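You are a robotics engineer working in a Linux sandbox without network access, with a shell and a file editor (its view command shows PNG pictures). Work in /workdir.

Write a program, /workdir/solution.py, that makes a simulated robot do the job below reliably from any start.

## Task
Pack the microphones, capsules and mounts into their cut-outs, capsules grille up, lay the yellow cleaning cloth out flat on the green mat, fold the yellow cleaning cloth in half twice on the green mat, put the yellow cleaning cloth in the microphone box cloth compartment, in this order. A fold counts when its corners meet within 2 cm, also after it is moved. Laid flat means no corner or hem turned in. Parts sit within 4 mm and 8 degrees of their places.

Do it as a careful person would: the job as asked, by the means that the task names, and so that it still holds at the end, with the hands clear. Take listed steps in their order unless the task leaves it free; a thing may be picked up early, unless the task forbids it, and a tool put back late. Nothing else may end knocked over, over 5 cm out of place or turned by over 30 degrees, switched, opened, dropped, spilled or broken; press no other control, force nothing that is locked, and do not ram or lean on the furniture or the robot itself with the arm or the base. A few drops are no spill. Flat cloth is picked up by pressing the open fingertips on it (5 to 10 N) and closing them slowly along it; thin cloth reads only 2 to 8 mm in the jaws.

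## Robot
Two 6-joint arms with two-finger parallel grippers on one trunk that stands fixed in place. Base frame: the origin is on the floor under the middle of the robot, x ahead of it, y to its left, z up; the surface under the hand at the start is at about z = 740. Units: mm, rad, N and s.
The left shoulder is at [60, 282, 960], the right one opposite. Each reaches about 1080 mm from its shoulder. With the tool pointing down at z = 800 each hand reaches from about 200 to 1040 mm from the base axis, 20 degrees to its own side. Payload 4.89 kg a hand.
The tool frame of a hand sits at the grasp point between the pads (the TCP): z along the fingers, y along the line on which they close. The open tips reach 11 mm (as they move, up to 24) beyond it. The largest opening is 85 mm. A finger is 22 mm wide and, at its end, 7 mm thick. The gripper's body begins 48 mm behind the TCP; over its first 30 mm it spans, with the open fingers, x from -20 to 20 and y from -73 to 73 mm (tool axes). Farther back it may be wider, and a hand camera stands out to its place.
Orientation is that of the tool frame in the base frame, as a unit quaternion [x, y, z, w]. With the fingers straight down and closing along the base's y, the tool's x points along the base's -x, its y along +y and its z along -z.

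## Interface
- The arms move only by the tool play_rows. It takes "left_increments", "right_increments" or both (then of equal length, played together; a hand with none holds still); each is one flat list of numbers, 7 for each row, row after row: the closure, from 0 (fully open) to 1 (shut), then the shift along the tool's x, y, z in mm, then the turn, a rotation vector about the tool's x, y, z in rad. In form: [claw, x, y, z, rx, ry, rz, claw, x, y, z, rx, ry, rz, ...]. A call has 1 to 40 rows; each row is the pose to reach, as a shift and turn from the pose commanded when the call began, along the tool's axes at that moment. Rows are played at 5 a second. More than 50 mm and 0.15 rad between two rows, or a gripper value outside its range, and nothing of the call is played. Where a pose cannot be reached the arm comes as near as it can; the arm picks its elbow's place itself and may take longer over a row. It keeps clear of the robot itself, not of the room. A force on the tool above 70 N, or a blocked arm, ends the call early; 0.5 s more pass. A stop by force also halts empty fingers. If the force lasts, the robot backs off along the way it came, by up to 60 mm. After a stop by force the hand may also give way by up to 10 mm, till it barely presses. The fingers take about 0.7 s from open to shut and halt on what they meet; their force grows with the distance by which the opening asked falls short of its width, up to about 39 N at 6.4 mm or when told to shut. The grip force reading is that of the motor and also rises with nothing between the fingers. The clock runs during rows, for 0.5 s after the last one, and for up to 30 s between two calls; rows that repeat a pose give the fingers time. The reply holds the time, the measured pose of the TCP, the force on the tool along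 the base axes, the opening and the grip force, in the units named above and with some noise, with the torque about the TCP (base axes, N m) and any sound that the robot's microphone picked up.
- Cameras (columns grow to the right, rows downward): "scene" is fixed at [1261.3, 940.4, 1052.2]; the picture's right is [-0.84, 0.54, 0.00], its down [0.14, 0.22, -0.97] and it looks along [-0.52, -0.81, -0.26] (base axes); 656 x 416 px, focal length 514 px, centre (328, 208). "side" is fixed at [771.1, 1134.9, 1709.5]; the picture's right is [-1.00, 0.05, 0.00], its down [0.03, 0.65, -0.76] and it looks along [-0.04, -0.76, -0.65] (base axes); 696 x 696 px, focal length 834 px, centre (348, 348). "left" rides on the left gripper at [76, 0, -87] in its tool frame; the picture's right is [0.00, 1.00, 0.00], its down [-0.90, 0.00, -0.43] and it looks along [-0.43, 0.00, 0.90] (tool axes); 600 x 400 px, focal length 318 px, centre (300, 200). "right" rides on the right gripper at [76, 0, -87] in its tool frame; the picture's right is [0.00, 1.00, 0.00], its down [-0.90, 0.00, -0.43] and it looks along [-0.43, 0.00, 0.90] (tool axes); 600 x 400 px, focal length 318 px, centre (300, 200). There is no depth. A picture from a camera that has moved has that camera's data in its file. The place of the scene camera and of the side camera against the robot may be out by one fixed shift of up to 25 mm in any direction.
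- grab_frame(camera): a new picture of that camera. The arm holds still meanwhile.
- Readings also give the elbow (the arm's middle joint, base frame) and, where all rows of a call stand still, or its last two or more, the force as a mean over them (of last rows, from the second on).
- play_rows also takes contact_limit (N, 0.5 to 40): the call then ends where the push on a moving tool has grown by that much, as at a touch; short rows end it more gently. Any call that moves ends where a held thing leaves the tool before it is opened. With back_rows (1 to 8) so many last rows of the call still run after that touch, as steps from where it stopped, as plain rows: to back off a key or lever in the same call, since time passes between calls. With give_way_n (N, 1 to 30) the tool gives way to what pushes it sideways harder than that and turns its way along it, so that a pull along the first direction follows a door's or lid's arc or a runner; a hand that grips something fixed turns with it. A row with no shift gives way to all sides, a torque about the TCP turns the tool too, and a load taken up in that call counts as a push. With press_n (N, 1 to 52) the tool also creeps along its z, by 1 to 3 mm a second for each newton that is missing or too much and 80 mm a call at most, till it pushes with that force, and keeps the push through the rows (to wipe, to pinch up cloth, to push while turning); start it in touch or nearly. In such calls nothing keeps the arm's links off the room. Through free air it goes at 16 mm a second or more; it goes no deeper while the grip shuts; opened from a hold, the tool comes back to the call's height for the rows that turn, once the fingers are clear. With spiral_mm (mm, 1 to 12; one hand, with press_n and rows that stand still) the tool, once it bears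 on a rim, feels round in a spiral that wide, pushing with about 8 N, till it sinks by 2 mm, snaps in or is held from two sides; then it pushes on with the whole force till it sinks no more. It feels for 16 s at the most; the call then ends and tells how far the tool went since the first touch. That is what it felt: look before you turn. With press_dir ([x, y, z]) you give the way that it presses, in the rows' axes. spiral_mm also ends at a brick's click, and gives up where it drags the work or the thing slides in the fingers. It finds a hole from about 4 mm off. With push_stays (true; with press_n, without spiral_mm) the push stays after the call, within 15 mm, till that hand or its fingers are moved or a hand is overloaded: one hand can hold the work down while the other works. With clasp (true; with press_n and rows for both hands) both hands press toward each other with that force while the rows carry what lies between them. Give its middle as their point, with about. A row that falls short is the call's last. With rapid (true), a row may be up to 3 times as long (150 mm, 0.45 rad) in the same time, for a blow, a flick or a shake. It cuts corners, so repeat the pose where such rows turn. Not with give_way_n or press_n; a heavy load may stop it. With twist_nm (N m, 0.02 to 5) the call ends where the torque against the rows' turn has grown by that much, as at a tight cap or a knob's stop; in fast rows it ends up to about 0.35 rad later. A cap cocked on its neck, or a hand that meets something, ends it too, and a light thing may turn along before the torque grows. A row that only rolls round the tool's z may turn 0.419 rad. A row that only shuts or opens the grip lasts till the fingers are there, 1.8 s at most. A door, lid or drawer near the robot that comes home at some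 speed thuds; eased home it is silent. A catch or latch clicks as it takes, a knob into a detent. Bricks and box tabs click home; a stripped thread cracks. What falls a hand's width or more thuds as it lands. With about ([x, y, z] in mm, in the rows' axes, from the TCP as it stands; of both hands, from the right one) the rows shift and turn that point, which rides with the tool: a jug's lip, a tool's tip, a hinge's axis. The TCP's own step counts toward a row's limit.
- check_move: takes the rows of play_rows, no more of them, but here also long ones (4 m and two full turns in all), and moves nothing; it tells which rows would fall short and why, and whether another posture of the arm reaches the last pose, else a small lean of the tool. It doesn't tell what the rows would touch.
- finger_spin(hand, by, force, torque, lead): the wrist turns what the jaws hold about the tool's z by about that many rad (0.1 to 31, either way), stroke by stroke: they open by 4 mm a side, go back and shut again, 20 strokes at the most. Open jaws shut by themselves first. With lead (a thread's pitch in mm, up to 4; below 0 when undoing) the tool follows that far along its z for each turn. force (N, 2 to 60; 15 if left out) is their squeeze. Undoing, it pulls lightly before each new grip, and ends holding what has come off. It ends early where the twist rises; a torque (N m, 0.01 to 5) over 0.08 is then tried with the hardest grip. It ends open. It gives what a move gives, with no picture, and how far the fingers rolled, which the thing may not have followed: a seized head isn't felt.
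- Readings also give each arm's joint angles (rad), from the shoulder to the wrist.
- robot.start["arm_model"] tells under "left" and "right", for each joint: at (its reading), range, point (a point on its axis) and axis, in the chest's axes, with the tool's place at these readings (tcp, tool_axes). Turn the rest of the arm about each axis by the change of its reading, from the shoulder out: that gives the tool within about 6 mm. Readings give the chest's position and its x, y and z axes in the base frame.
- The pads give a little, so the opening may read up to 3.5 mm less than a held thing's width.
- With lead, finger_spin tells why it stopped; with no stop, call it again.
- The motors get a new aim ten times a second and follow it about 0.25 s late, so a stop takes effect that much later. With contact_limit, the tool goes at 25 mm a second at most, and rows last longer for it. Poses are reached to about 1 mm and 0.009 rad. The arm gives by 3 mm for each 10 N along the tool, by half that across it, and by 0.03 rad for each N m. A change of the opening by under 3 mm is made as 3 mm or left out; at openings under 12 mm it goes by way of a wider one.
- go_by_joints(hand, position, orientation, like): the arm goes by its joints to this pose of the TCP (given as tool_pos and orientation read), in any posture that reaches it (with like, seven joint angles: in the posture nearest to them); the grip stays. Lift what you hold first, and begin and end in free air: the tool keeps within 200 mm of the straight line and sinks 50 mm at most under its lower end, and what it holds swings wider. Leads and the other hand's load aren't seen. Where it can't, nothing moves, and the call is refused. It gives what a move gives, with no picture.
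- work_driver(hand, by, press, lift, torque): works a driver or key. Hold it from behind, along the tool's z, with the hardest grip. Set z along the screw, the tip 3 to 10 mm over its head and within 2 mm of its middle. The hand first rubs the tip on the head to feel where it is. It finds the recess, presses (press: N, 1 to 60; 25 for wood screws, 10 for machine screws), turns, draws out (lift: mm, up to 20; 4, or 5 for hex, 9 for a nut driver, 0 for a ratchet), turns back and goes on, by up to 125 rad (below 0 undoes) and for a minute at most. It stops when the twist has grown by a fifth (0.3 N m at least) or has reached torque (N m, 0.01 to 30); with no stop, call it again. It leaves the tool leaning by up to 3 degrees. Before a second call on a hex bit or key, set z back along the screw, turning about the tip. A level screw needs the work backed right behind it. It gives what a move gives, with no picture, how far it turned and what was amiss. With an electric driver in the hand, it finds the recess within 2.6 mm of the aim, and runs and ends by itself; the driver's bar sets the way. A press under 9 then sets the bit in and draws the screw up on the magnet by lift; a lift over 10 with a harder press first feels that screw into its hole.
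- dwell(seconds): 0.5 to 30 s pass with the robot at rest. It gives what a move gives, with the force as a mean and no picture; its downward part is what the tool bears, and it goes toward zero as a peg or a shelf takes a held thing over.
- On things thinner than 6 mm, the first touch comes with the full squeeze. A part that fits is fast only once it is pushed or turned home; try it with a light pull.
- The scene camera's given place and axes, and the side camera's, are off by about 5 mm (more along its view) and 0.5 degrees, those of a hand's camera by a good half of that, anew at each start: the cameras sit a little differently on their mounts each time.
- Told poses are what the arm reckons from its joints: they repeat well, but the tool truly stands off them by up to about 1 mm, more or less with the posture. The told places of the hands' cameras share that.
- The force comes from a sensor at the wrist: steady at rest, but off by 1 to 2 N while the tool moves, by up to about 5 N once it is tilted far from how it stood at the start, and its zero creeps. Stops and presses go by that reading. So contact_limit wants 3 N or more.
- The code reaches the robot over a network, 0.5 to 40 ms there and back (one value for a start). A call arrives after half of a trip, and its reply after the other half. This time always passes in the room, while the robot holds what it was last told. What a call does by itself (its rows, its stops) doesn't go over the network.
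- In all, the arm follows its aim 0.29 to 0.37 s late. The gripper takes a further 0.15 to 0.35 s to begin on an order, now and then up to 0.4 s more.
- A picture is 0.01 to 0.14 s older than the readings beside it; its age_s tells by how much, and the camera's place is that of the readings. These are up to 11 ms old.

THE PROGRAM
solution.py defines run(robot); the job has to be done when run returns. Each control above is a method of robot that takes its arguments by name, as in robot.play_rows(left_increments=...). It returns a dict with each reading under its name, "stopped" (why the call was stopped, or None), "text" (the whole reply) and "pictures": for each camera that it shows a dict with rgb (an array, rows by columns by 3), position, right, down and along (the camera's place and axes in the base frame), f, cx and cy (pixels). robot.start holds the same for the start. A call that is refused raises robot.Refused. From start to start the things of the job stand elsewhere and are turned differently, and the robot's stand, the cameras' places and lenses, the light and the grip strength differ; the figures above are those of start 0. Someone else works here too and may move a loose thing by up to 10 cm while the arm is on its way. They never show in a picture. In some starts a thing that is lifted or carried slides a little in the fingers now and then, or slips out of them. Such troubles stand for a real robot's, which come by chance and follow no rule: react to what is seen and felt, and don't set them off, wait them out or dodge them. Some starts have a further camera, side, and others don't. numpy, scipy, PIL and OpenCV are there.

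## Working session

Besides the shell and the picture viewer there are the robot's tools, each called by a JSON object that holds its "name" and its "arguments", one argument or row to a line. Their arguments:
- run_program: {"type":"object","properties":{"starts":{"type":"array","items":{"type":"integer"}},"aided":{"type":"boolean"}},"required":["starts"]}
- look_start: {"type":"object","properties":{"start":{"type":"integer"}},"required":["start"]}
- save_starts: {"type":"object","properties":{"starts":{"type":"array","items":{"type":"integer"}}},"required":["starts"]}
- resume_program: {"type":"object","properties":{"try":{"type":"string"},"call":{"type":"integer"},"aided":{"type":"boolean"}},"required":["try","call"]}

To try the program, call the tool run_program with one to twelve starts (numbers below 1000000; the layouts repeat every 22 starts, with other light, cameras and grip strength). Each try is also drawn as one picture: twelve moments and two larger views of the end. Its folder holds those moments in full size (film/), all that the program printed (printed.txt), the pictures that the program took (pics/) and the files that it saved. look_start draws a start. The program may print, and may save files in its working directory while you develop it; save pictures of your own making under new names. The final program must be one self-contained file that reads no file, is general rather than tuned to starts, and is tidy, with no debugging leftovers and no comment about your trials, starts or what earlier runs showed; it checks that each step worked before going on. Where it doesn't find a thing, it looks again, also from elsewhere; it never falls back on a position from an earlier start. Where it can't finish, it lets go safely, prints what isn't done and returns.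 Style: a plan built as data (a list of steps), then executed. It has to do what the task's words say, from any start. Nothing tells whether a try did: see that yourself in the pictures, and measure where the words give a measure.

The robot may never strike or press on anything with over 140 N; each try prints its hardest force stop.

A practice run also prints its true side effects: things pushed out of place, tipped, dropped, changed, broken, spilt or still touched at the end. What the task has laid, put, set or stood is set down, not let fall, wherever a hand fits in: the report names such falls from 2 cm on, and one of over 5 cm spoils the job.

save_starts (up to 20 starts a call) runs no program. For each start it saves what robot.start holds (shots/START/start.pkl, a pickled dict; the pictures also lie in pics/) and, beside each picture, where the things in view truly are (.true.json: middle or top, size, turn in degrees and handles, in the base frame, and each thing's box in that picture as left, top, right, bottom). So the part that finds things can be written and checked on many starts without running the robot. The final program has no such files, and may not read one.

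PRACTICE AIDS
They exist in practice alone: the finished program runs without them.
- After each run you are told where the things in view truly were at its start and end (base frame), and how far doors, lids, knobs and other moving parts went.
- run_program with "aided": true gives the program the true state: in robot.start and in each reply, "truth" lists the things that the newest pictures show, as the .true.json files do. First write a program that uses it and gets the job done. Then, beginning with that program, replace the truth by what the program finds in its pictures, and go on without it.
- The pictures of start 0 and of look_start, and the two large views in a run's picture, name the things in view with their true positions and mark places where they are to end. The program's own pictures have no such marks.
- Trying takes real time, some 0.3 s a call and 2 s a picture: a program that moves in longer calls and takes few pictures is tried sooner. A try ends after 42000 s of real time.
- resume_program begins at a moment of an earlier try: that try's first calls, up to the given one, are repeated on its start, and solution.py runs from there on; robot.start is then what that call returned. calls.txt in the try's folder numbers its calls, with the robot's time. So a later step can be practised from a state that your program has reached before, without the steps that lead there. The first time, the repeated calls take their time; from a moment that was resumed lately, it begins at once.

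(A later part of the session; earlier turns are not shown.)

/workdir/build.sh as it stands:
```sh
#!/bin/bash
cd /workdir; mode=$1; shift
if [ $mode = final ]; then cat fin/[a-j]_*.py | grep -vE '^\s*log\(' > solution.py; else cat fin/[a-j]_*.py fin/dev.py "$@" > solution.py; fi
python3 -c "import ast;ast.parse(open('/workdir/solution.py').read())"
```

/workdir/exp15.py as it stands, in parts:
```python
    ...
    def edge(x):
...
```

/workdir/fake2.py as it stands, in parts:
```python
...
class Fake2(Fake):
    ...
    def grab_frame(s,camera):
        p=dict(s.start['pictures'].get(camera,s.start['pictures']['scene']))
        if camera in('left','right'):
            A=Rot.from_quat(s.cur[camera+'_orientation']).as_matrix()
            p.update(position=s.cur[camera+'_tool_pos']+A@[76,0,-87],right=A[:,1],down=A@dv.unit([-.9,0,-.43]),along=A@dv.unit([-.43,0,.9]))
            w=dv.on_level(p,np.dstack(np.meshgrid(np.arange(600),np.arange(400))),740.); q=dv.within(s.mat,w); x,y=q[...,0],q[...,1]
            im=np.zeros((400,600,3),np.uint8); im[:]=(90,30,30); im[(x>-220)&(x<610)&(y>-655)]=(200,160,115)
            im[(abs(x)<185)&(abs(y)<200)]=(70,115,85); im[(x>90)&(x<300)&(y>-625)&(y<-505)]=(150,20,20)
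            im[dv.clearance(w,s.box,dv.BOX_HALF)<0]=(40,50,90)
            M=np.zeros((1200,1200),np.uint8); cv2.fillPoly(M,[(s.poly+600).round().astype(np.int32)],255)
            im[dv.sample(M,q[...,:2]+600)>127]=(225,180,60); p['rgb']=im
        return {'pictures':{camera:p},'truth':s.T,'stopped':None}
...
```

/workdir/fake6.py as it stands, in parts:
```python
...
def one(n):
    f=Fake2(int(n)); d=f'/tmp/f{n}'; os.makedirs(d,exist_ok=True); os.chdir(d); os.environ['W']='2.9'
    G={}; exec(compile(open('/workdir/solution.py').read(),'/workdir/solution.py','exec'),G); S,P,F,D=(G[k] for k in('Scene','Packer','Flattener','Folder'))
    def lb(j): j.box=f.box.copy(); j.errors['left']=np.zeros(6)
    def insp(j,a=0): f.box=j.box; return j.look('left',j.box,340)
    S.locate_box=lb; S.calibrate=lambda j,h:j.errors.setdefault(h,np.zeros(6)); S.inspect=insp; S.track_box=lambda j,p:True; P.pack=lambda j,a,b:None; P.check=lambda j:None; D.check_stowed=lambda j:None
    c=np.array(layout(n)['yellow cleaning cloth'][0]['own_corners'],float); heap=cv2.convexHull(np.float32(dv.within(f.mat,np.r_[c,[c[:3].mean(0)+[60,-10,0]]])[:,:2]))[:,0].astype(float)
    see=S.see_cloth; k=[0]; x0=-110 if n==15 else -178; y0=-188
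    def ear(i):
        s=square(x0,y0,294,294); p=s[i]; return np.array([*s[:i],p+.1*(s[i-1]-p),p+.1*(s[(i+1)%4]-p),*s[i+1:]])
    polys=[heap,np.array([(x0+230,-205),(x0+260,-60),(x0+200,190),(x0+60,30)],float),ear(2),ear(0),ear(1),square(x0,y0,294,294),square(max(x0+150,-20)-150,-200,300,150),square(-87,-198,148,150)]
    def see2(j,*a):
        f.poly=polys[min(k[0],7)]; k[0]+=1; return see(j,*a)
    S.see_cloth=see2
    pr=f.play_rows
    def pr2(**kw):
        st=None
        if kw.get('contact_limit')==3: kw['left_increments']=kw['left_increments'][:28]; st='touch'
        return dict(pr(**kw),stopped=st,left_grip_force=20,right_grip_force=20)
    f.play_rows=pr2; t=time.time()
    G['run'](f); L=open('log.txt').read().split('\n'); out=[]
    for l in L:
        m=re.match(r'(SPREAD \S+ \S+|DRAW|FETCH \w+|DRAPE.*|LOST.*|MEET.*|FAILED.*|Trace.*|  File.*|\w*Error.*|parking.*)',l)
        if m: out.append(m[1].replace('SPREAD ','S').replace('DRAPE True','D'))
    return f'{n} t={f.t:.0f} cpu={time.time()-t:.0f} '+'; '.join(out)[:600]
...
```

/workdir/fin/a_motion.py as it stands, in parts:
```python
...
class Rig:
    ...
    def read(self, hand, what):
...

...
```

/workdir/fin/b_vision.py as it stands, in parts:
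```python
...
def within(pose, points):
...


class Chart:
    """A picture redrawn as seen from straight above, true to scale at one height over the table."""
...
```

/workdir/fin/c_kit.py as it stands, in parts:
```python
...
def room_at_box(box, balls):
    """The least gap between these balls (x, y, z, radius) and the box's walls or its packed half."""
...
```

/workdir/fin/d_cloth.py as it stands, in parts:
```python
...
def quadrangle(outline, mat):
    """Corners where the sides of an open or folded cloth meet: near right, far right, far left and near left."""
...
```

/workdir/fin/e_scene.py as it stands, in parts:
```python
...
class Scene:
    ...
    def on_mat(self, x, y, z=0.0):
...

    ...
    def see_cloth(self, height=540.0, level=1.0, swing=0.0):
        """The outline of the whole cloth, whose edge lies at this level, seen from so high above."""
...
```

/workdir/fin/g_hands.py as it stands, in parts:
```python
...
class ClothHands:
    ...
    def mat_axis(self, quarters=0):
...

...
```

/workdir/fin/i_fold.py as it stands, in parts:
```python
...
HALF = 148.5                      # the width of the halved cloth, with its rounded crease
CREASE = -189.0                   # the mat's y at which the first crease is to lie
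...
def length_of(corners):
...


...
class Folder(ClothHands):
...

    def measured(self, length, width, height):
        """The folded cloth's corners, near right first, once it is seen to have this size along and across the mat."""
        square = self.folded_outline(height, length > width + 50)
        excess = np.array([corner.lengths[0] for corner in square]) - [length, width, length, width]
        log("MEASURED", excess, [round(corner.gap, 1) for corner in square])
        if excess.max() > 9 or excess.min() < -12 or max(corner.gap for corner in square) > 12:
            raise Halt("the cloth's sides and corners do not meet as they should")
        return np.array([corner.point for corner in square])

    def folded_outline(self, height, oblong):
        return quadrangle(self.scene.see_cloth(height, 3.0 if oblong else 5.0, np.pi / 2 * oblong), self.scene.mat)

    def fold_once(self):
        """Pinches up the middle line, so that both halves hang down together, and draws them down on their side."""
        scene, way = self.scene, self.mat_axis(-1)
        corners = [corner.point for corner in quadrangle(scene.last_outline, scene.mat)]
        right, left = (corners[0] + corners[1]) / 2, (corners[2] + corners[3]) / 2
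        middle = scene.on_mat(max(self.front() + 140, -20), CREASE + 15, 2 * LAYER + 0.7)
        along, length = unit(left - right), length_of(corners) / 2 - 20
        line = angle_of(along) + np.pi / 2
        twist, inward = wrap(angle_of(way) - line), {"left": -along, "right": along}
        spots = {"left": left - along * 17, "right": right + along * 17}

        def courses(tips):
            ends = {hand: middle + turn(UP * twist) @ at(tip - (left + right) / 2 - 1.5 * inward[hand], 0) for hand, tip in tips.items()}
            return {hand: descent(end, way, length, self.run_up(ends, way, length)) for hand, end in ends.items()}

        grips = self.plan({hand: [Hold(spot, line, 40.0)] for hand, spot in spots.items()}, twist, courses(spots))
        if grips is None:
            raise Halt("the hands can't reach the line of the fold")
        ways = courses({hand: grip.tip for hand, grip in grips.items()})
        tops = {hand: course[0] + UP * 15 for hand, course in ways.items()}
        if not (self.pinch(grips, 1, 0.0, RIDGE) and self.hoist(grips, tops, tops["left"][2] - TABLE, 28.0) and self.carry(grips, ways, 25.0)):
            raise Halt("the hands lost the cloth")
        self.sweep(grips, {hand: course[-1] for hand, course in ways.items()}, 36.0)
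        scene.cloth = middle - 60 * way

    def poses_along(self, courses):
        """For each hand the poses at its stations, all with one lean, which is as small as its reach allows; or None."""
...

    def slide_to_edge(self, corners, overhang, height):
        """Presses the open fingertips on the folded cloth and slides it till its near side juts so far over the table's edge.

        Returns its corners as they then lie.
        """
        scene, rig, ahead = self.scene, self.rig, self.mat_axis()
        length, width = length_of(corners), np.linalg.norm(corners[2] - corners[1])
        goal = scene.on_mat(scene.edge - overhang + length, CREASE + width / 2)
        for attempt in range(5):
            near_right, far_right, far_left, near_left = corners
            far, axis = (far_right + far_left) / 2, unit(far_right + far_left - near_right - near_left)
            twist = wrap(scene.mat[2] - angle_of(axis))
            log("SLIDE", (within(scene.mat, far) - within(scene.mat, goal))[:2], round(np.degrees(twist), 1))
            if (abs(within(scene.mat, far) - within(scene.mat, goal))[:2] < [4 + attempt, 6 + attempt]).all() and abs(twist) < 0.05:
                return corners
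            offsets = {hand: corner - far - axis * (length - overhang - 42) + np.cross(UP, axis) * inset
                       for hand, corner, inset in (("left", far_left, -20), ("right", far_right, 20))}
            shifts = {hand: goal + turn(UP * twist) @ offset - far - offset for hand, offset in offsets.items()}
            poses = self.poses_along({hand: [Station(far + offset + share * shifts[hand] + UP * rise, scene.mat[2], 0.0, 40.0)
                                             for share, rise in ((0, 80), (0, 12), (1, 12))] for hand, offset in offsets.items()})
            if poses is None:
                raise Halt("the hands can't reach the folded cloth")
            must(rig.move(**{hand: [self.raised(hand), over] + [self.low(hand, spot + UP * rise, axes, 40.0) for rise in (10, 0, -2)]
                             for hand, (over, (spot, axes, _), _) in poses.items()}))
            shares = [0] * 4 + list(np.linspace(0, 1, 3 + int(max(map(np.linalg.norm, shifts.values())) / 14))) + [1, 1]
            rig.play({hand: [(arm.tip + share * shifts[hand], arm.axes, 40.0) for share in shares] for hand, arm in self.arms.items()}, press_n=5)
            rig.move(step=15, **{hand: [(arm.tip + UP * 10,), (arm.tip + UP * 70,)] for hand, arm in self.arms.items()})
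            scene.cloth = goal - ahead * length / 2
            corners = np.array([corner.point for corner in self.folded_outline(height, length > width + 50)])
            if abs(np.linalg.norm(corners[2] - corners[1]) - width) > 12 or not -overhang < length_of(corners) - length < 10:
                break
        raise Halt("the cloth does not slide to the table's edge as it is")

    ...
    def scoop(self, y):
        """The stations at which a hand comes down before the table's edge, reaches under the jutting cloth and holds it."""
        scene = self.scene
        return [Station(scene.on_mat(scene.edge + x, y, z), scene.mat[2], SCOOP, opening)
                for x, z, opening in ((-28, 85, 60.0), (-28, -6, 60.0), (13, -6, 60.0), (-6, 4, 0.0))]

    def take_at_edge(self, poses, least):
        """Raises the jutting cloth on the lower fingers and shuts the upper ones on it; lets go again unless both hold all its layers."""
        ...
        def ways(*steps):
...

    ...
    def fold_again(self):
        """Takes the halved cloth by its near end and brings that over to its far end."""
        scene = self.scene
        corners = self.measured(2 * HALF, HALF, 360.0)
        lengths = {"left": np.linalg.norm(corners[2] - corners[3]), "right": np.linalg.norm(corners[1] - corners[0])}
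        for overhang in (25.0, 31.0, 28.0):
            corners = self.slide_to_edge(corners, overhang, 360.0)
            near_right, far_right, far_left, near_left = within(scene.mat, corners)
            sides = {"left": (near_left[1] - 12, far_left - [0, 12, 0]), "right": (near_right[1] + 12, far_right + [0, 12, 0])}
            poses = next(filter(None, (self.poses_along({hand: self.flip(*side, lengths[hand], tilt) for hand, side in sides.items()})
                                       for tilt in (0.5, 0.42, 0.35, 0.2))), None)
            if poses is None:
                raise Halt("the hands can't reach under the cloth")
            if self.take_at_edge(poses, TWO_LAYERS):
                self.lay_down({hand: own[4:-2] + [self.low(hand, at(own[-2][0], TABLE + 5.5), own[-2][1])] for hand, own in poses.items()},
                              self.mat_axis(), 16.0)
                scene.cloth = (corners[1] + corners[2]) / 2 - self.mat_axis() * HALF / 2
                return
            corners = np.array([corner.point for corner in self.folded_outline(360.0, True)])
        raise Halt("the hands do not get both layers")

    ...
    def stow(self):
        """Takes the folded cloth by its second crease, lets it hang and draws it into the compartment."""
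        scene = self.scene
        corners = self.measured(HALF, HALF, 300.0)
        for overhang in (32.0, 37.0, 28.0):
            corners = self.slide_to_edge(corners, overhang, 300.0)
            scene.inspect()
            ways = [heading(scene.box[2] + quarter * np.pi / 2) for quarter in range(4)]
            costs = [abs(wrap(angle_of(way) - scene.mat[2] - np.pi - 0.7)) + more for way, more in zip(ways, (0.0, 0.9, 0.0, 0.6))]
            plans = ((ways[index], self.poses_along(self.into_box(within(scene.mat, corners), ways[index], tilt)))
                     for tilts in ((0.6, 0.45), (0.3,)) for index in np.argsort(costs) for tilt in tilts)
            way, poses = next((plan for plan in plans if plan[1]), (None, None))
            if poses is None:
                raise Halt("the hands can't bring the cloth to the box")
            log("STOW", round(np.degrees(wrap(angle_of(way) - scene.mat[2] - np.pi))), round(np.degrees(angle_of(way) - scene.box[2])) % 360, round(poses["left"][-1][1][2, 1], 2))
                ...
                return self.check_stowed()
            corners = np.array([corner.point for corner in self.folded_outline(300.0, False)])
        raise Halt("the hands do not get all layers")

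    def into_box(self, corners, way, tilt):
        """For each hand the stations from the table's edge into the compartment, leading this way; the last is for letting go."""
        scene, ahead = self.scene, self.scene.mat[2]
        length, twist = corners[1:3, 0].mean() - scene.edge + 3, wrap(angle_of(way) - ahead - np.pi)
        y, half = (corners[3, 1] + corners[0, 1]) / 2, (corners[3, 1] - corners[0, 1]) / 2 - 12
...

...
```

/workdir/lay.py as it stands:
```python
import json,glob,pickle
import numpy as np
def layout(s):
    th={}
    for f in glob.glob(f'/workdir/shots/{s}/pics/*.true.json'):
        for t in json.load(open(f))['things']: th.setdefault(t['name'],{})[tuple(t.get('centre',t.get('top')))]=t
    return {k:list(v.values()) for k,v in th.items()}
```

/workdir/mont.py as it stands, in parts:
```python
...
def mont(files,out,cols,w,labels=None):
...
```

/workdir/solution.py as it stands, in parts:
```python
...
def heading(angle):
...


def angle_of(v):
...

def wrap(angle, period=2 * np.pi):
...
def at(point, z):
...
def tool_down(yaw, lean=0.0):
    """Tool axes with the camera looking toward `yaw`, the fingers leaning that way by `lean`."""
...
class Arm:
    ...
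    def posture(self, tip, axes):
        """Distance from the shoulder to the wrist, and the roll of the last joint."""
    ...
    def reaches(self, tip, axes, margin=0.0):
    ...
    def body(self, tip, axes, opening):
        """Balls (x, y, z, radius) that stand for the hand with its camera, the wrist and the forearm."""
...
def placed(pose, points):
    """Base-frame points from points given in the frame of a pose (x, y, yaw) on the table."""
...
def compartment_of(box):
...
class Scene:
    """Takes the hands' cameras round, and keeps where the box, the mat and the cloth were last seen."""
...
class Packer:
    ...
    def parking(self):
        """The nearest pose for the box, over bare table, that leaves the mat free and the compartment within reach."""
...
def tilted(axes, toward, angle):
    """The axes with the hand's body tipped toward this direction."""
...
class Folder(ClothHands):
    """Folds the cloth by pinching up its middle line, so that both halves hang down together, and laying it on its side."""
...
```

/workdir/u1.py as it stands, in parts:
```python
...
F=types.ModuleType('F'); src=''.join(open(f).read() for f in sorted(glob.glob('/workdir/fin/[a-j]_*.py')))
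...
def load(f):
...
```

```bash
cd /workdir; python3 - <<'E'
def sub(f,a,b,n=1):
    s=open(f).read(); assert s.count(a)>=1,(f,a); s=s.replace(a,b,n); open(f,'w').write(s)
f='fin/i_fold.py'
sub(f,'''    def measured(self, length, width, height):
        """The folded cloth's corners, near right first, once it is seen to have this size along and across the mat."""
        square = self.folded_outline(height, length > width + 50)
        excess = np.array([corner.lengths[0] for corner in square]) - [length, width, length, width]
''','''    corners = None            # of the folded cloth as it was last seen, near right first

    def look(self, oblong):
        square = quadrangle(self.scene.see_cloth(*((360.0, 3.0, np.pi / 2) if oblong else (300.0, 5.0))), self.scene.mat)
        self.corners = np.array([corner.point for corner in square])
        return square

    def check_fold(self, length):
        """Looks whether the folded cloth has this length, and its width and full corners."""
        square = self.look(length > HALF)
        excess = np.array([corner.lengths[0] for corner in square]) - [length, HALF, length, HALF]
''')
sub(f,'''        return np.array([corner.point for corner in square])

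    def folded_outline(self, height, oblong):
        return quadrangle(self.scene.see_cloth(height, 3.0 if oblong else 5.0, np.pi / 2 * oblong), self.scene.mat)
''','')
sub(f,'''        scene.cloth = middle - 60 * way
''','''        scene.cloth = middle - 60 * way
        self.check_fold(2 * HALF)
''')
sub(f,'''    def slide_to_edge(self, corners, overhang, height):
        """Presses the open fingertips on the folded cloth and slides it till its near side juts so far over the table's edge.

        Returns its corners as they then lie.
        """
        scene, rig, ahead = self.scene, self.rig, self.mat_axis()
        length, width = length_of(corners), np.linalg.norm(corners[2] - corners[1])
        goal = scene.on_mat(scene.edge - overhang + length, CREASE + width / 2)
        for attempt in range(5):
            near_right, far_right, far_left, near_left = corners
''','''    def slide_to_edge(self, length, overhang):
        """Presses the open fingertips on the cloth of this length and slides it till it juts so far over the table's edge."""
        scene, rig = self.scene, self.rig
        goal = scene.on_mat(scene.edge - overhang + length, CREASE + HALF / 2)
        for attempt in range(5):
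            near_right, far_right, far_left, near_left = self.corners
            if abs(np.linalg.norm(far_left - far_right) - HALF) > 14 or not -overhang < length_of(self.corners) - length < 10:
                break
''')
sub(f,"                return corners\n","                return\n")
sub(f,'''            scene.cloth = goal - ahead * length / 2
            corners = np.array([corner.point for corner in self.folded_outline(height, length > width + 50)])
            if abs(np.linalg.norm(corners[2] - corners[1]) - width) > 12 or not -overhang < length_of(corners) - length < 10:
                break
''','''            scene.cloth = goal - self.mat_axis() * length / 2
            self.look(length > 1.5 * HALF)
''')
sub(f,'''        scene = self.scene
        corners = self.measured(2 * HALF, HALF, 360.0)
''','''        scene, corners = self.scene, self.corners
''')
sub(f,'''            corners = self.slide_to_edge(corners, overhang, 360.0)
            near_right, far_right, far_left, near_left = within(scene.mat, corners)
''','''            self.slide_to_edge(length_of(corners), overhang)
            near_right, far_right, far_left, near_left = within(scene.mat, self.corners)
''')
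sub(f,'''                scene.cloth = (corners[1] + corners[2]) / 2 - self.mat_axis() * HALF / 2
                return
            corners = np.array([corner.point for corner in self.folded_outline(360.0, True)])
''','''                scene.cloth = self.corners[1:3].mean(0) - self.mat_axis() * HALF / 2
                return self.check_fold(HALF)
            self.look(True)
''')
sub(f,'''        scene = self.scene
        corners = self.measured(HALF, HALF, 300.0)
        for overhang in (32.0, 37.0, 28.0):
            corners = self.slide_to_edge(corners, overhang, 300.0)
''','''        scene, length = self.scene, length_of(self.corners)
        for overhang in (32.0, 37.0, 28.0):
            self.slide_to_edge(length, overhang)
''')
sub(f,"self.into_box(within(scene.mat, corners), ways[index], tilt)","self.into_box(ways[index], tilt)")
sub(f,"            corners = np.array([corner.point for corner in self.folded_outline(300.0, False)])\n","            self.look(False)\n")
sub(f,"def into_box(self, corners, way, tilt):","def into_box(self, way, tilt):")
sub(f,"        scene, ahead = self.scene, self.scene.mat[2]\n","        scene, ahead, corners = self.scene, self.scene.mat[2], within(self.scene.mat, self.corners)\n")
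E
grep -v '^  #' runs/034_start2008/log.txt | sed -n 1,60p | cut -c1-200; grep -n -B14 -A12 'lost it' runs/034_start2008/log.txt | cut -c1-220 | head -70; cat runs/034_start2008/printed.txt | head -5
```

```text
STEP find the box
box [678.2 147.2   0.6] 0.7746478873239436
calib left [677.9 146.6] 35.45 0.95 [-1.  -1.3 -6.9] [-0.09, -0.02, 0.0]
STEP pack microphone 1
track [0.1 0.1] 0.02 0.99
track [ 0.3 -0.1] -0.08 0.88
grasp microphone left [39.6  0.2 -0. ] 36.0 [-26.3  59.6  16. ]
track [-0.4  0.1] 0.03 0.81
probe 0 0 [ 0.2 -0.2  2.2] [0.1, 0.06, 0.0]
track [0.2 0.1] -0.01 0.9
seated? microphone 1 [0.7 0.5] 0.75 2.14
STEP pack microphone 2
track [ 0.2 -0.4] 0.06 0.99
track [ 0.2 -0. ] -0.1 0.93
grasp microphone left [392.4  -0.2  -0. ] 36.0 [-18.3 115.   16. ]
track [-0.1  0.2] 0.06 0.67
probe 0 0 [-0.2  0.3  2.6] [0.11, 0.0, -0.01]
track [-0.   0.1] -0.05 0.87
seated? microphone 0 [-0.7 -0.5] 0.75 2.35
STEP pack capsule 1
track [-0.1 -0.2] 0.09 1.0
track [ 0.  -0.1] -0.01 0.93
grasp capsule left [345.   0.  -0.] 37.0 [78.1 57.6 21. ]
track [-0.5  0.2] 0.08 0.87
probe 0 0 [0.7 0.1 0.3] [-0.04, 0.1, 0.0]
track [0.1 0.2] -0.11 0.85
seated? capsule 1 [0.7 0.1] 1.0 2.28
STEP pack capsule 2
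track [ 0.4 -0.2] 0.07 0.97
track [ 0.4 -1.2] -0.11 0.86
grasp capsule left [ 0.  0. -0.] 37.0 [ 78.1 116.7  21. ]
lost it
track [-0.8  1.2] 0.11 0.88
track [ 0.1 -0.2] -0.04 0.9
track [0.3 0.1] 0.04 0.94
track [-0.1  0.4] -0.02 0.89
track [-0.2 -0.3] -0.01 0.96
track [ 0.3 -0.1] -0.0 0.98
track [-0.1  0.1] 0.03 0.88
FAILED pack capsule 2 the capsule did not go into its cut-out
STEP pack capsule 2
track [ 0.  -0.4] 0.03 1.0
track [0.1 0.5] -0.02 0.88
track [-0.3  0.1] -0.05 0.94
track [ 0.2 -0.3] -0.05 0.98
track [0.2 0.2] 0.06 0.9
track [-0.4 -0.2] 0.01 0.98
track [0.2 0.1] -0.02 0.98
track [-0.2  0.1] 0.06 0.88
FAILED pack capsule 2 the capsule did not go into its cut-out
STEP pack capsule 2
track [ 0.3 -0.2] -0.03 1.0
track [-0.3  0.2] 0.03 0.89
track [-0.3  0.1] -0.03 0.91
track [0.3 0. ] -0.04 0.92
track [-0.2 -0.3] 0.05 0.86
track [0.2 0.2] -0.04 0.97
track [-0.1 -0.2] 0.08 1.0
track [0.2 0.2] -0.03 0.86
FAILED pack capsule 2 the capsule did not go into its cut-out
85-track [0.1 0.2] -0.11 0.85
86-seated? capsule 1 [0.7 0.1] 1.0 2.28
87-STEP pack capsule 2
88-  #60 t=93.7 n=10 l [701.5, 164.0, 986.0] F[0.3, -0.6, 0.6] o85.2 g0.1
89-  #61 pic p020 left [[1040, 452, 741], [1042, 546, 740], [1043, 694, 743], [998, 482, 766]] 0.27 795.0
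90-track [ 0.4 -0.2] 0.07 0.97
91-  #62 t=96.6 n=8 l [674.4, 286.3, 842.0] F[-0.2, -0.2, 0.2] o85.2 g0.0
92-  #63 pic p021 left [[1040, 452, 741], [1042, 546, 740], [1043, 694, 743], [998, 482, 766]] 0.27 795.0
93-track [ 0.4 -1.2] -0.11 0.86
94-grasp capsule left [ 0.  0. -0.] 37.0 [ 78.1 116.7  21. ]
95-  #64 t=98.6 n=5 l [674.8, 285.8, 814.3] F[0.1, -0.8, 1.5] o37.6 g0.1
96-  #65 t=100.6 n=2 l [674.0, 285.0, 784.9] F[-0.1, -0.7, 0.7] o37.6 g0.0
97-  #66 t=102.0 n=1 l [674.0, 285.2, 785.0] F[-0.3, 0.0, 0.6] o20.7 g21.1
98-  #67 t=103.4 n=13 l [696.3, 240.7, 823.0] F[-0.2, 0.0, 0.8] o0.0 g17.4 stopped in row 5 (left hand): the held thing left the tool; the commanded pose is now the measured one
99:lost it
100-  #68 t=104.8 n=1 l [696.3, 240.4, 823.1] F[-0.2, -0.1, 1.0] o29.9 g0.1
101-  #69 t=105.7 n=1 l [696.3, 240.4, 823.1] F[0.0, -0.1, 1.3] o29.9 g0.0
102-  #70 t=109.9 n=18 l [673.2, 167.0, 1045.9] F[-0.6, -0.5, 0.2] o85.2 g0.1
103-  #71 pic p022 left [[1040, 452, 741], [1042, 546, 740], [1043, 694, 743], [998, 482, 766]] 0.27 795.0
104-track [-0.8  1.2] 0.11 0.88
105-  #72 t=115.2 n=21 l [701.5, 130.6, 985.4] F[0.3, 0.9, 1.1] o85.2 g0.2
106-  #73 pic p023 left [[1040, 452, 741], [1042, 546, 740], [1043, 694, 743], [998, 482, 766]] 0.27 795.0
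107-track [ 0.1 -0.2] -0.04 0.9
108-  #74 t=118.7 n=12 l [695.8, 159.1, 1046.1] F[0.2, -0.4, 0.2] o85.2 g0.0
109-  #75 pic p024 left [[1040, 452, 741], [1042, 546, 740], [1043, 694, 743], [998, 482, 766]] 0.27 795.0
110-track [0.3 0.1] 0.04 0.94
111-  #76 t=122.2 n=12 l [670.8, 174.1, 986.3] F[0.2, -0.5, 0.9] o85.2 g0.0
pack capsule 2: the capsule did not go into its cut-out
pack capsule 2: the capsule did not go into its cut-out
pack capsule 2: the capsule did not go into its cut-out
pack capsule 2: the capsule did not go into its cut-out
pack capsule 2: the capsule did not go into its cut-out
```

```bash
cd /workdir; grep -v '^  #' runs/034_start2009/log.txt | sed -n 1,75p | cut -c1-160; grep -l 'lost it' runs/03[34]*/log.txt; grep -h 'held thing left' runs/03[34]*/log.txt | cut -c1-260
```

```text
STEP find the box
box [681.5 127.6   2.9] 0.7014218009478673
calib left [681.8 124.2] 166.34 0.96 [-0.1 -2.   6. ] [-0.08, -0.14, -0.31]
STEP pack microphone 1
track [-0.1  0. ] -0.02 0.98
track [0.1 0.2] 0.1 0.95
grasp microphone left [350.1  -0.5  -0. ] 36.0 [-25.3  59.3  16. ]
lost it
track [0.2 0.2] -0.07 0.82
track [-0.5 -0.5] -0.05 0.82
track [0.1 0.2] 0.09 0.78
track [ 0.3 -0.1] -0.03 0.84
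grasp microphone left [347.4   1.   -0. ] 36.0 [-35.2 -77.4  26. ]
lost it
track [-0.2  0.1] 0.02 0.85
track [ 0.1 -0.2] -0.08 0.75
track [0. 0.] 0.04 0.87
track [-0.4  0.6] 0.01 0.82
track [ 0.1 -0.9] -0.08 0.78
grasp microphone left [347.1  -0.1  -0. ] 36.0 [-35.3 -78.2  26. ]
lost it
track [0.1 0.3] 0.06 0.91
track [-0.2  0.2] -0.0 0.74
grasp microphone left [346.3  -0.   -0. ] 36.0 [-35.2 -78.5  26. ]
lost it
track [0.6 0.1] 0.04 0.89
track [-0.  -0.3] -0.05 0.78
grasp microphone left [346.3   1.   -0. ] 36.0 [-35.5 -78.5  26. ]
lost it
FAILED pack microphone 1 the microphone did not go into its cut-out
STEP pack microphone 1
track [-0.4  0.2] 0.02 0.93
track [ 0.2 -0.3] 0.02 0.81
grasp microphone left [346.3   1.7  -0. ] 36.0 [-35.7 -79.5  26. ]
lost it
track [0.1 0.5] 0.06 0.87
track [-0.3 -0.8] -0.11 0.78
grasp microphone left [346.3   2.3  -0. ] 36.0 [-35.7 -79.5  26. ]
lost it
track [-0.3  0.7] 0.09 0.86
track [ 0.5 -0.5] -0.12 0.75
grasp microphone left [345.1   0.3  -0. ] 36.0 [-35.7 -79.4  26. ]
lost it
track [-0.1  0.4] 0.12 0.88
track [-0.1 -0.3] -0.12 0.79
grasp microphone left [343.8   0.9  -0. ] 36.0 [-35.5 -79.8  26. ]
track [0.4 0.5] 0.09 0.85
track [-0.1 -0.4] -0.05 0.83
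grasp microphone left [344.1   1.3  -0. ] 36.0 [-35.7 -80.9  26. ]
lost it
track [-0.5  0.5] 0.07 0.83
track [ 0.2 -0.3] -0.08 0.83
grasp microphone left [343.1   0.8  -0. ] 36.0 [-36.3 -81.1  26. ]
track [0.1 0.2] 0.07 0.92
track [-0.  -0.1] -0.04 0.81
grasp microphone left [343.3   1.2  -0. ] 36.0 [-36.  -81.3  26. ]
lost it
track [0.7 1. ] 0.1 0.87
track [-0.4 -0.6] -0.09 0.78
grasp microphone left [343.3   2.1  -0. ] 36.0 [-35.9 -81.2  26. ]
lost it
FAILED pack microphone 1 the microphone did not go into its cut-out
STEP pack microphone 1
track [-0.1  0.4] 0.05 0.92
track [ 0.1 -0.3] -0.06 0.8
grasp microphone left [342.8   1.2  -0. ] 36.0 [-36.6 -81.   26. ]
lost it
track [0.2 1. ] 0.08 0.87
track [-0.1 -0.4] -0.11 0.83
grasp microphone left [343.6   2.3  -0. ] 36.0 [-36.6 -81.6  26. ]
lost it
track [-0.4  0.3] 0.14 0.84
track [ 0.3 -0.1] -0.11 0.78
grasp microphone left [343.5   1.   -0. ] 36.0 [-35.7 -81.3  26. ]
track [0.3 0.4] 0.11 0.91
runs/033_start323/log.txt
runs/034_start2008/log.txt
runs/034_start2009/log.txt
  #37 t=60.2 n=13 l [410.3, -63.9, 819.0] F[-0.3, -0.1, -0.3] o0.0 g19.8 stopped in row 4 (left hand): the held thing left the tool; the commanded pose is now the measured one
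  #256 t=581.5 n=3 l [869.6, 352.0, 774.3] F[-1.1, 0.1, -0.4] o0.0 g23.4 stopped in row 3 (left hand): the held thing left the tool; the commanded pose is now the measured one
  #264 t=603.1 n=24 l [791.8, 460.8, 768.0] F[-1.2, -0.3, 0.3] o1.6 g20.3 r [621.0, 287.8, 767.5] F[0.5, -0.7, 0.1] o0.0 g16.8 stopped in row 24 (right hand): the held thing left the tool; the commanded pose is now the measured one
LOST stopped in row 24 (right hand): the held thing left the tool; the commanded pose is now the measured one [1.6, 0.0]
  #340 t=842.4 n=15 l [928.3, 323.6, 1106.1] F[-1.2, -1.2, 0.1] o0.0 g5.3 stopped in row 15 (left hand): the held thing left the tool; the commanded pose is now the measured one
  #365 t=918.9 n=15 l [839.1, 421.4, 1108.8] F[-1.4, -1.0, -0.7] o0.0 g12.6 stopped in row 15 (left hand): the held thing left the tool; the commanded pose is now the measured one
  #67 t=103.4 n=13 l [696.3, 240.7, 823.0] F[-0.2, 0.0, 0.8] o0.0 g17.4 stopped in row 5 (left hand): the held thing left the tool; the commanded pose is now the measured one
  #22 t=36.8 n=13 l [749.6, 218.8, 818.5] F[1.1, -0.3, 0.8] o0.0 g20.2 stopped in row 11 (left hand): the held thing left the tool; the commanded pose is now the measured one
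  #36 t=60.3 n=7 l [737.0, 196.6, 817.6] F[0.3, -0.6, 0.0] o0.0 g22.5 stopped in row 3 (left hand): the held thing left the tool; the commanded pose is now the measured one
  #52 t=88.0 n=7 l [737.9, 198.2, 817.6] F[0.1, -0.5, 0.0] o0.0 g22.2 stopped in row 3 (left hand): the held thing left the tool; the commanded pose is now the measured one
  #62 t=102.2 n=7 l [738.2, 198.8, 817.2] F[1.1, -0.4, -0.1] o0.0 g21.8 stopped in row 3 (left hand): the held thing left the tool; the commanded pose is now the measured one
  #72 t=118.7 n=7 l [738.9, 199.7, 817.5] F[0.4, -0.9, 0.3] o0.0 g20.4 stopped in row 3 (left hand): the held thing left the tool; the commanded pose is now the measured one
  #86 t=136.8 n=7 l [737.1, 196.7, 817.5] F[0.5, -0.4, 0.1] o0.0 g23.1 stopped in row 3 (left hand): the held thing left the tool; the commanded pose is now the measured one
  #96 t=152.9 n=7 l [738.4, 198.8, 817.6] F[0.0, 0.7, -1.0] o0.0 g21.6 stopped in row 3 (left hand): the held thing left the tool; the commanded pose is now the measured one
  #106 t=169.1 n=7 l [737.8, 197.5, 817.5] F[-0.1, -0.4, -0.5] o0.0 g20.1 stopped in row 3 (left hand): the held thing left the tool; the commanded pose is now the measured one
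  #125 t=199.5 n=7 l [738.9, 200.5, 816.9] F[0.5, -0.1, 0.6] o0.0 g23.1 stopped in row 3 (left hand): the held thing left the tool; the commanded pose is now the measured one
  #144 t=229.2 n=7 l [738.7, 201.8, 817.3] F[0.6, 0.1, 0.2] o0.0 g22.5 stopped in row 3 (left hand): the held thing left the tool; the commanded pose is now the measured one
  #154 t=245.5 n=7 l [739.0, 200.4, 817.7] F[-0.2, -1.3, -0.2] o0.0 g22.3 stopped in row 3 (left hand): the held thing left the tool; the commanded pose is now the measured one
  #168 t=264.1 n=7 l [739.0, 202.2, 817.2] F[-0.4, -0.1, 0.4] o0.0 g22.5 stopped in row 3 (left hand): the held thing left the tool; the commanded pose is now the measured one
  #178 t=280.5 n=7 l [739.7, 200.7, 818.3] F[0.2, 0.2, 0.0] o0.0 g22.7 stopped in row 3 (left hand): the held thing left the tool; the commanded pose is now the measured one
  #197 t=311.1 n=7 l [740.0, 200.1, 817.7] F[0.2, -0.6, 0.2] o0.0 g21.9 stopped in row 3 (left hand): the held thing left the tool; the commanded pose is now the measured one
  #237 t=373.4 n=7 l [740.4, 200.8, 817.2] F[0.1, -0.1, -0.5] o0.0 g22.1 stopped in row 3 (left hand): the held thing left the tool; the commanded pose is now the measured one
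  #247 t=390.0 n=7 l [741.2, 201.1, 817.4] F[0.8, 0.2, 0.3] o0.0 g20.7 stopped in row 3 (left hand): the held thing left the tool; the commanded pose is now the measured one
  #279 t=443.5 n=7 l [740.7, 202.6, 817.1] F[0.0, -0.5, 0.0] o0.0 g21.6 stopped in row 3 (left hand): the held thing left the tool; the commanded pose is now the measured one
  #280 t=673.1 n=15 l [960.2, 356.2, 1097.6] F[0.6, -0.4, -0.3] o1.9 g14.9 stopped in row 15 (right hand): the held thing left the tool; the commanded pose is now the measured one
  #219 t=449.5 n=16 l [883.7, 356.4, 1081.1] F[0.3, 0.0, -0.3] o0.0 g16.4 r [757.9, 202.7, 1081.1] F[0.5, 0.3, -0.9] o2.0 g21.7 stopped in row 14 (left hand): the held thing left the tool; the commanded pose is now the measured one
LOST stopped in row 14 (left hand): the held thing left the tool; the commanded pose is now the measured one [0.0, 2.0]
  #212 t=434.0 n=20 l [796.7, 450.2, 1109.3] F[-0.6, -0.2, 0.4] o0.0 g25.9 r [667.8, 303.8, 1107.0] F[0.6, -2.4, 2.1] o1.6 g42.0 stopped in row 20 (left hand): the held thing left the tool; the commanded pose is now the measured one
LOST stopped in row 20 (left hand): the held thing left the tool; the commanded pose is now the measured one [0.0, 1.6]
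```

```bash
cd /workdir; cat > u11.py <<'E'
from u1 import *
from mont import mont
ims=[];labs=[]
for s,k in ((2008,21),(2008,22),(2008,23),(2008,24),(2009,10),(2009,11),(2009,13),(2009,14)):
    p=load(glob.glob(f'runs/034_start{s}/p{k:03d}_*.pkl')[0])
    b=[t for t in p['truth'] if t['name']=='microphone box'][0]; box=np.r_[b['centre'][:2],np.radians(b['yaw'])]
    ch=F.Chart(p,box,190,25,.7); ims.append(np.clip(ch.rgb*1.3,0,255).astype(np.uint8)); labs.append(f'{s}:{k}')
    if k in(22,13): print([ (t['name'],F.within(box,t.get('centre',t.get('top'))).round(1).tolist(),{k:v for k,v in t.items() if k not in('name','centre','box')}) for t in p['truth'] if ('capsule' if s==2008 else 'microphone') in t['name'] and 'box' not in t['name']])
mont(ims,'v/a.jpg',4,400,labs)
E
python3 u11.py
```

```text
[('microphone capsule', [47.0, -128.1, 22.0], {'size': [21.0, 21.0, 28.0], 'yaw': -148.0, 'tilt': 0, 'foot_top_z': [748.0, 776.0]}), ('microphone capsule', [71.9, 134.0, 19.0], {'size': [21.0, 21.0, 28.0], 'yaw': -136.0, 'tilt': 90, 'foot_top_z': [748.0, 769.0]})]
[('pencil microphone', [-34.5, -76.6, 24.0], {'size': [20.0, 20.0, 120.0], 'yaw': 74.0, 'tilt': 85, 'foot_top_z': [745.0, 783.0]}), ('microphone capsule', [77.2, 58.4, 22.0], {'size': [21.0, 21.0, 28.0], 'yaw': -14.0, 'tilt': 0, 'foot_top_z': [748.0, 776.0]}), ('pencil microphone', [-18.4, 115.0, 19.0], {'size': [20.0, 20.0, 120.0], 'yaw': -107.0, 'tilt': 90, 'foot_top_z': [748.0, 769.0]}), ('microphone capsule', [77.2, 116.1, 22.0], {'size': [21.0, 21.0, 28.0], 'yaw': -14.0, 'tilt': 0, 'foot_top_z': [748.0, 776.0]})]
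```

View /workdir/v/a.jpg

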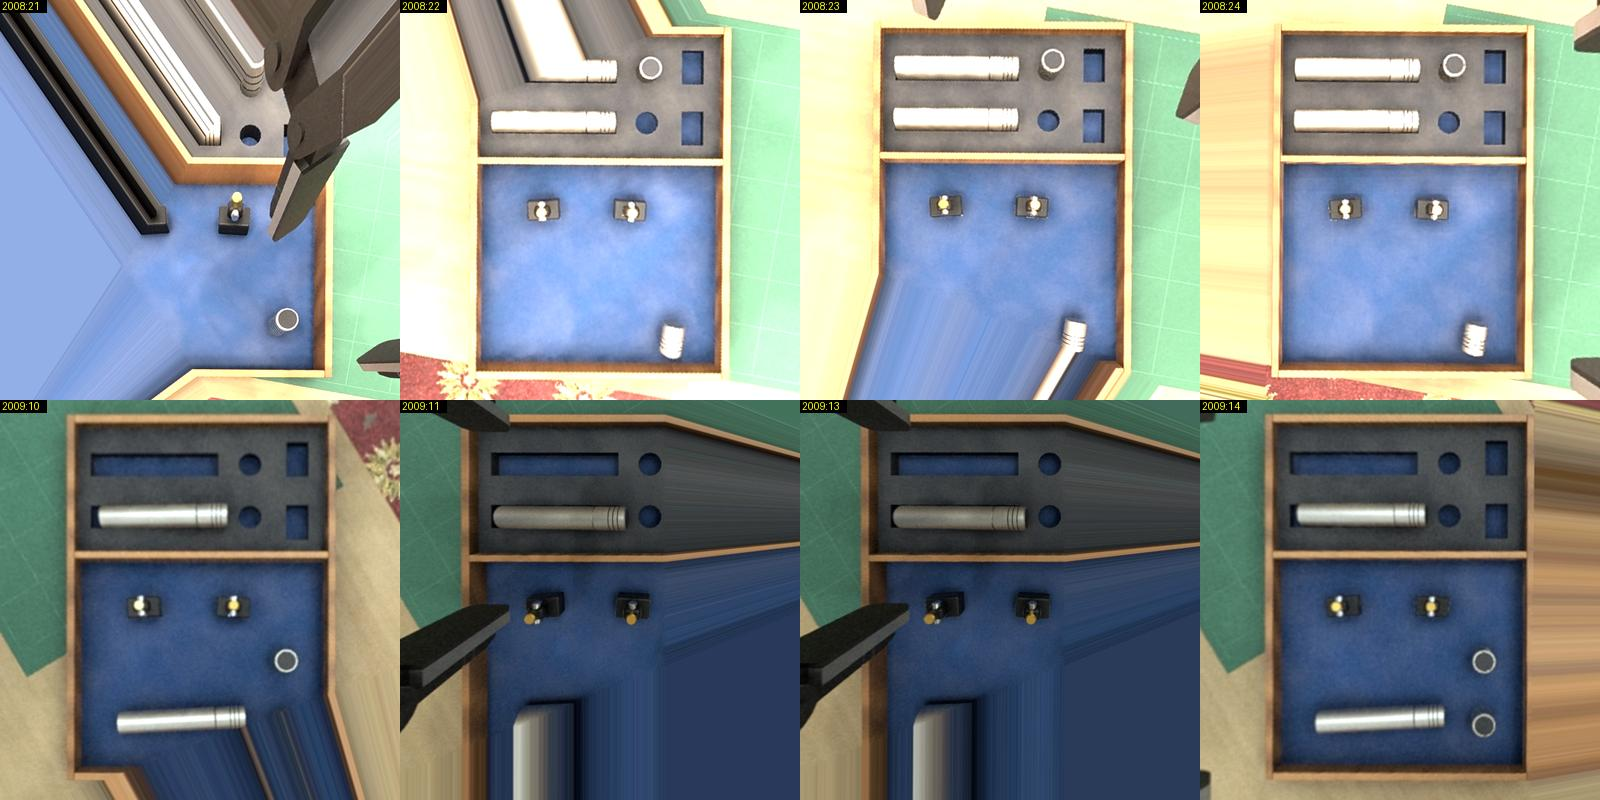

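```bash
cd /workdir; sed -i 's/im\[(x>-220)/im[(x>-214)/' fake2.py; python3 - <<'E'
s=open('fake6.py').read()
s=s.replace("x0=-110 if n==15 else -178; y0=-188","x0=-110 if n==15 else -170; y0=-184")
s=s.replace("square(max(x0+150,-20)-150,-200,300,150),square(-87,-198,148,150)]","square(max(x0+140,-20)-150,-190,299,149),square(-239,-189,299,149),square(-89,-189,149,149),square(-240,-189,143,149)]")
s=s.replace("polys[min(k[0],7)]","polys[min(k[0],9)]").replace("DRAPE.*|","POSES.*|STOW .*|edge.*|")
open('fake6.py','w').write(s)
E
./build.sh dev && OMP_NUM_THREADS=1 timeout 560 python3 fake6.py 1 0 10 20 2>&1 | cut -c1-700; nproc
```

```text
1 t=1733 cpu=160 parking [ 121.5 -365.4] [108.9 -52.3 -52.4 -10. ]; edge -213.0; DRAW; S-1 -36; S1 90; S1 0; S1 88; POSES [0.22, 0.15]; POSES [0.14, 0.5]; POSES [0.22, 0.15]; FAILED put it in its compartment the hands can't bring the cloth to the box; DRAW; DRAW; DRAW; DRAW; DRAW; DRAW; DRAW; DRAW; DRAW; DRAW; DRAW; DRAW; DRAW; DRAW; DRAW; DRAW; DRAW; DRAW; DRAW; DRAW; DRAW; DRAW; DRAW; DRAW; DRAW; DRAW; DRAW; DRAW; DRAW; DRAW; DRAW; DRAW; DRAW; DRAW; DRAW; DRAW; DRAW; DRAW; DRAW; DRAW; DRAW; DRAW; DRAW; DRAW; DRAW; DRAW; DRAW; DRAW; DRAW; DRAW; DRAW; DRAW; DRAW; DRAW; DRAW; FAILED lay the cloth out flat the c
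0 t=298 cpu=15 parking [ -55.  -421.1] [ 75.5 -41.7 -62.9   0. ]; edge -213.0; DRAW; S-1 -36; S1 90; S1 0; S1 88; POSES [0.22, 0.15]; POSES [0.3, 0.5]; POSES [0.22, 0.16]; POSES [0.27, 0.21]; STOW -4 180 -0.51
10 t=312 cpu=20 parking [ 145.8 -364.7] [ 281.6  -70.7 -113.2   40. ]; edge -213.0; DRAW; S-1 -36; S1 90; S1 0; S1 88; POSES [0.22, 0.15]; POSES [0.41, 0.6]; POSES [0.22, 0.16]; POSES [0.1, 0.61]; STOW -88 0 -0.51; MEET -48 -4; MEET -8 -4; MEET -20 -4
20 t=299 cpu=13 parking [  87.4 -367.5] [ 92.1 -46.  -24.8  10. ]; edge -213.0; DRAW; S-1 -36; S1 90; S1 0; S1 88; POSES [0.22, 0.16]; POSES [0.52, 0.6]; POSES [0.22, 0.16]; POSES [0.23, 0.21]; STOW 91 180 0.51
2
```

```bash
cd /workdir; cat > fake8.py <<'E'
"""Parked box poses for all layouts -> parked.pkl"""
from fake2 import *
from multiprocessing import Pool
def one(n):
    f=Fake2(int(n)); d=f'/tmp/f{n}'; os.makedirs(d,exist_ok=True); os.chdir(d)
    G={}; exec(compile(open('/workdir/solution.py').read(),'/workdir/solution.py','exec'),G)
    pr=f.play_rows; f.play_rows=lambda **kw: dict(pr(**kw),stopped=None)
    sc=G['Scene'](f); sc.box=f.box.copy(); sc.mat=f.mat
    return n,(f.mat,G['Packer'](sc).parking())
if __name__=='__main__':
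    with Pool(2) as p: r=dict(p.map(one,range(22)))
    pickle.dump(r,open('/workdir/parked.pkl','wb'))
E
OMP_NUM_THREADS=1 python3 fake8.py; cat > u12.py <<'E'
from u1 import *
class R: pass
P=pickle.load(open('parked.pkl','rb'))
def folder(s,box=None):
    r=R(); r.start=pickle.load(open(f'shots/{s}/start.pkl','rb')); sc=F.Scene(r); sc.mat,sc.box=P[s]; sc.edge=-214.
    if box is not None: sc.box=box
    return F.Folder(sc)
if __name__=='__main__':
  for s in map(int,sys.argv[1:]):
    f=folder(s); sc=f.scene; f.corners=F.placed(sc.mat,[(-240,-189,0),(-97,-189,0),(-97,-40,0),(-240,-40,0)])
    print(s,F.within(sc.mat,F.at(sc.box,0))[:2],F.within(sc.mat,F.at(F.compartment_of(sc.box),0))[:2],round(np.degrees(F.wrap(sc.box[2]-sc.mat[2]))))
    for q in range(4):
        way=F.heading(sc.box[2]+q*np.pi/2); out=[]
        for tilt in (.6,.45,.3):
            C=f.into_box(way,tilt); o=[]
            for h,course in C.items():
                arm=f.arms[h]; best=None
                for side,lean in F.itertools.product((1,-1),np.arange(-.6,.71,.05)):
                    poses=[(p,F.tilted(F.tool_down(l+side*np.pi/2,side*lean),F.heading(l),t),op) for p,l,t,op in course]
                    rolls=np.array([arm.posture(*p[:2])[1] for p in poses])
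                    if all(arm.reaches(*p[:2],3) for p in poses) and abs(np.diff(rolls)).max()<2:
                        rooms=[F.room_at_box(sc.box,arm.body(*p)) for p in poses]; c=(round(min(rooms)),int(np.argmin(rooms)),side,round(lean,2))
                        best=max(best or c,c)
                o.append(best)
            out.append((tilt,f.poses_along(C) is not None,o))
        print('   q',q,'tw',round(np.degrees(F.wrap(F.angle_of(way)-sc.mat[2]-np.pi))),out)
E
python3 u12.py 1 10 20
```

```text
1 [ 121.6 -365.3] [ 184.6 -364.2] -89
   q 0 tw 91 [(0.6, False, [(17, 13, -1, 0.25), None]), (0.45, False, [(24, 13, -1, 0.2), None]), (0.3, False, [(28, 13, -1, 0.3), None])]
   q 1 tw -179 [(0.6, False, [None, None]), (0.45, False, [None, None]), (0.3, False, [None, None])]
   q 2 tw -89 [(0.6, False, [(18, 13, 1, 0.05), (-3, 12, 1, 0.6)]), (0.45, False, [(23, 13, 1, 0.35), (6, 12, 1, 0.5)]), (0.3, False, [(26, 13, 1, 0.6), (9, 12, 1, 0.5)])]
   q 3 tw 1 [(0.6, False, [None, (-2, 13, 1, 0.55)]), (0.45, False, [None, (4, 13, 1, 0.55)]), (0.3, False, [None, (10, 13, 1, 0.5)])]
10 [ 146.  -364.8] [  83. -367.] 92
   q 0 tw -88 [(0.6, True, [(18, 13, 1, 0.05), (5, 12, 1, 0.55)]), (0.45, True, [(24, 13, 1, 0.2), (13, 12, 1, 0.4)]), (0.3, True, [(28, 13, 1, 0.5), (15, 12, 1, 0.4)])]
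   q 1 tw 2 [(0.6, False, [None, (3, 13, 1, 0.7)]), (0.45, False, [None, (4, 13, 1, 0.7)]), (0.3, False, [None, (7, 13, 1, 0.5)])]
   q 2 tw 92 [(0.6, False, [(18, 13, -1, 0.05), None]), (0.45, False, [(23, 13, -1, 0.35), None]), (0.3, False, [(26, 12, -1, 0.55), None])]
   q 3 tw -178 [(0.6, False, [None, None]), (0.45, False, [(7, 13, 1, 0.05), None]), (0.3, False, [(13, 13, 1, 0.25), None])]
20 [  87.5 -367.5] [  24.5 -368.6] 91
   q 0 tw -89 [(0.6, True, [(18, 13, 1, 0.05), (18, 13, 1, 0.05)]), (0.45, True, [(24, 13, 1, 0.2), (20, 12, 1, 0.0)]), (0.3, True, [(28, 13, 1, 0.5), (20, 12, 1, 0.0)])]
   q 1 tw 1 [(0.6, True, [(3, 13, 1, 0.7), (3, 13, 1, 0.7)]), (0.45, True, [(4, 13, 1, 0.7), (5, 13, 1, 0.35)]), (0.3, True, [(7, 13, 1, 0.5), (7, 13, 1, 0.5)])]
   q 2 tw 91 [(0.6, True, [(18, 13, -1, 0.05), (18, 13, 1, 0.05)]), (0.45, True, [(23, 13, -1, 0.35), (24, 13, 1, 0.1)]), (0.3, True, [(26, 13, -1, 0.6), (28, 13, 1, 0.05)])]
   q 3 tw -179 [(0.6, False, [None, None]), (0.45, False, [(7, 13, 1, 0.15), None]), (0.3, False, [(13, 13, 1, 0.25), None])]
```

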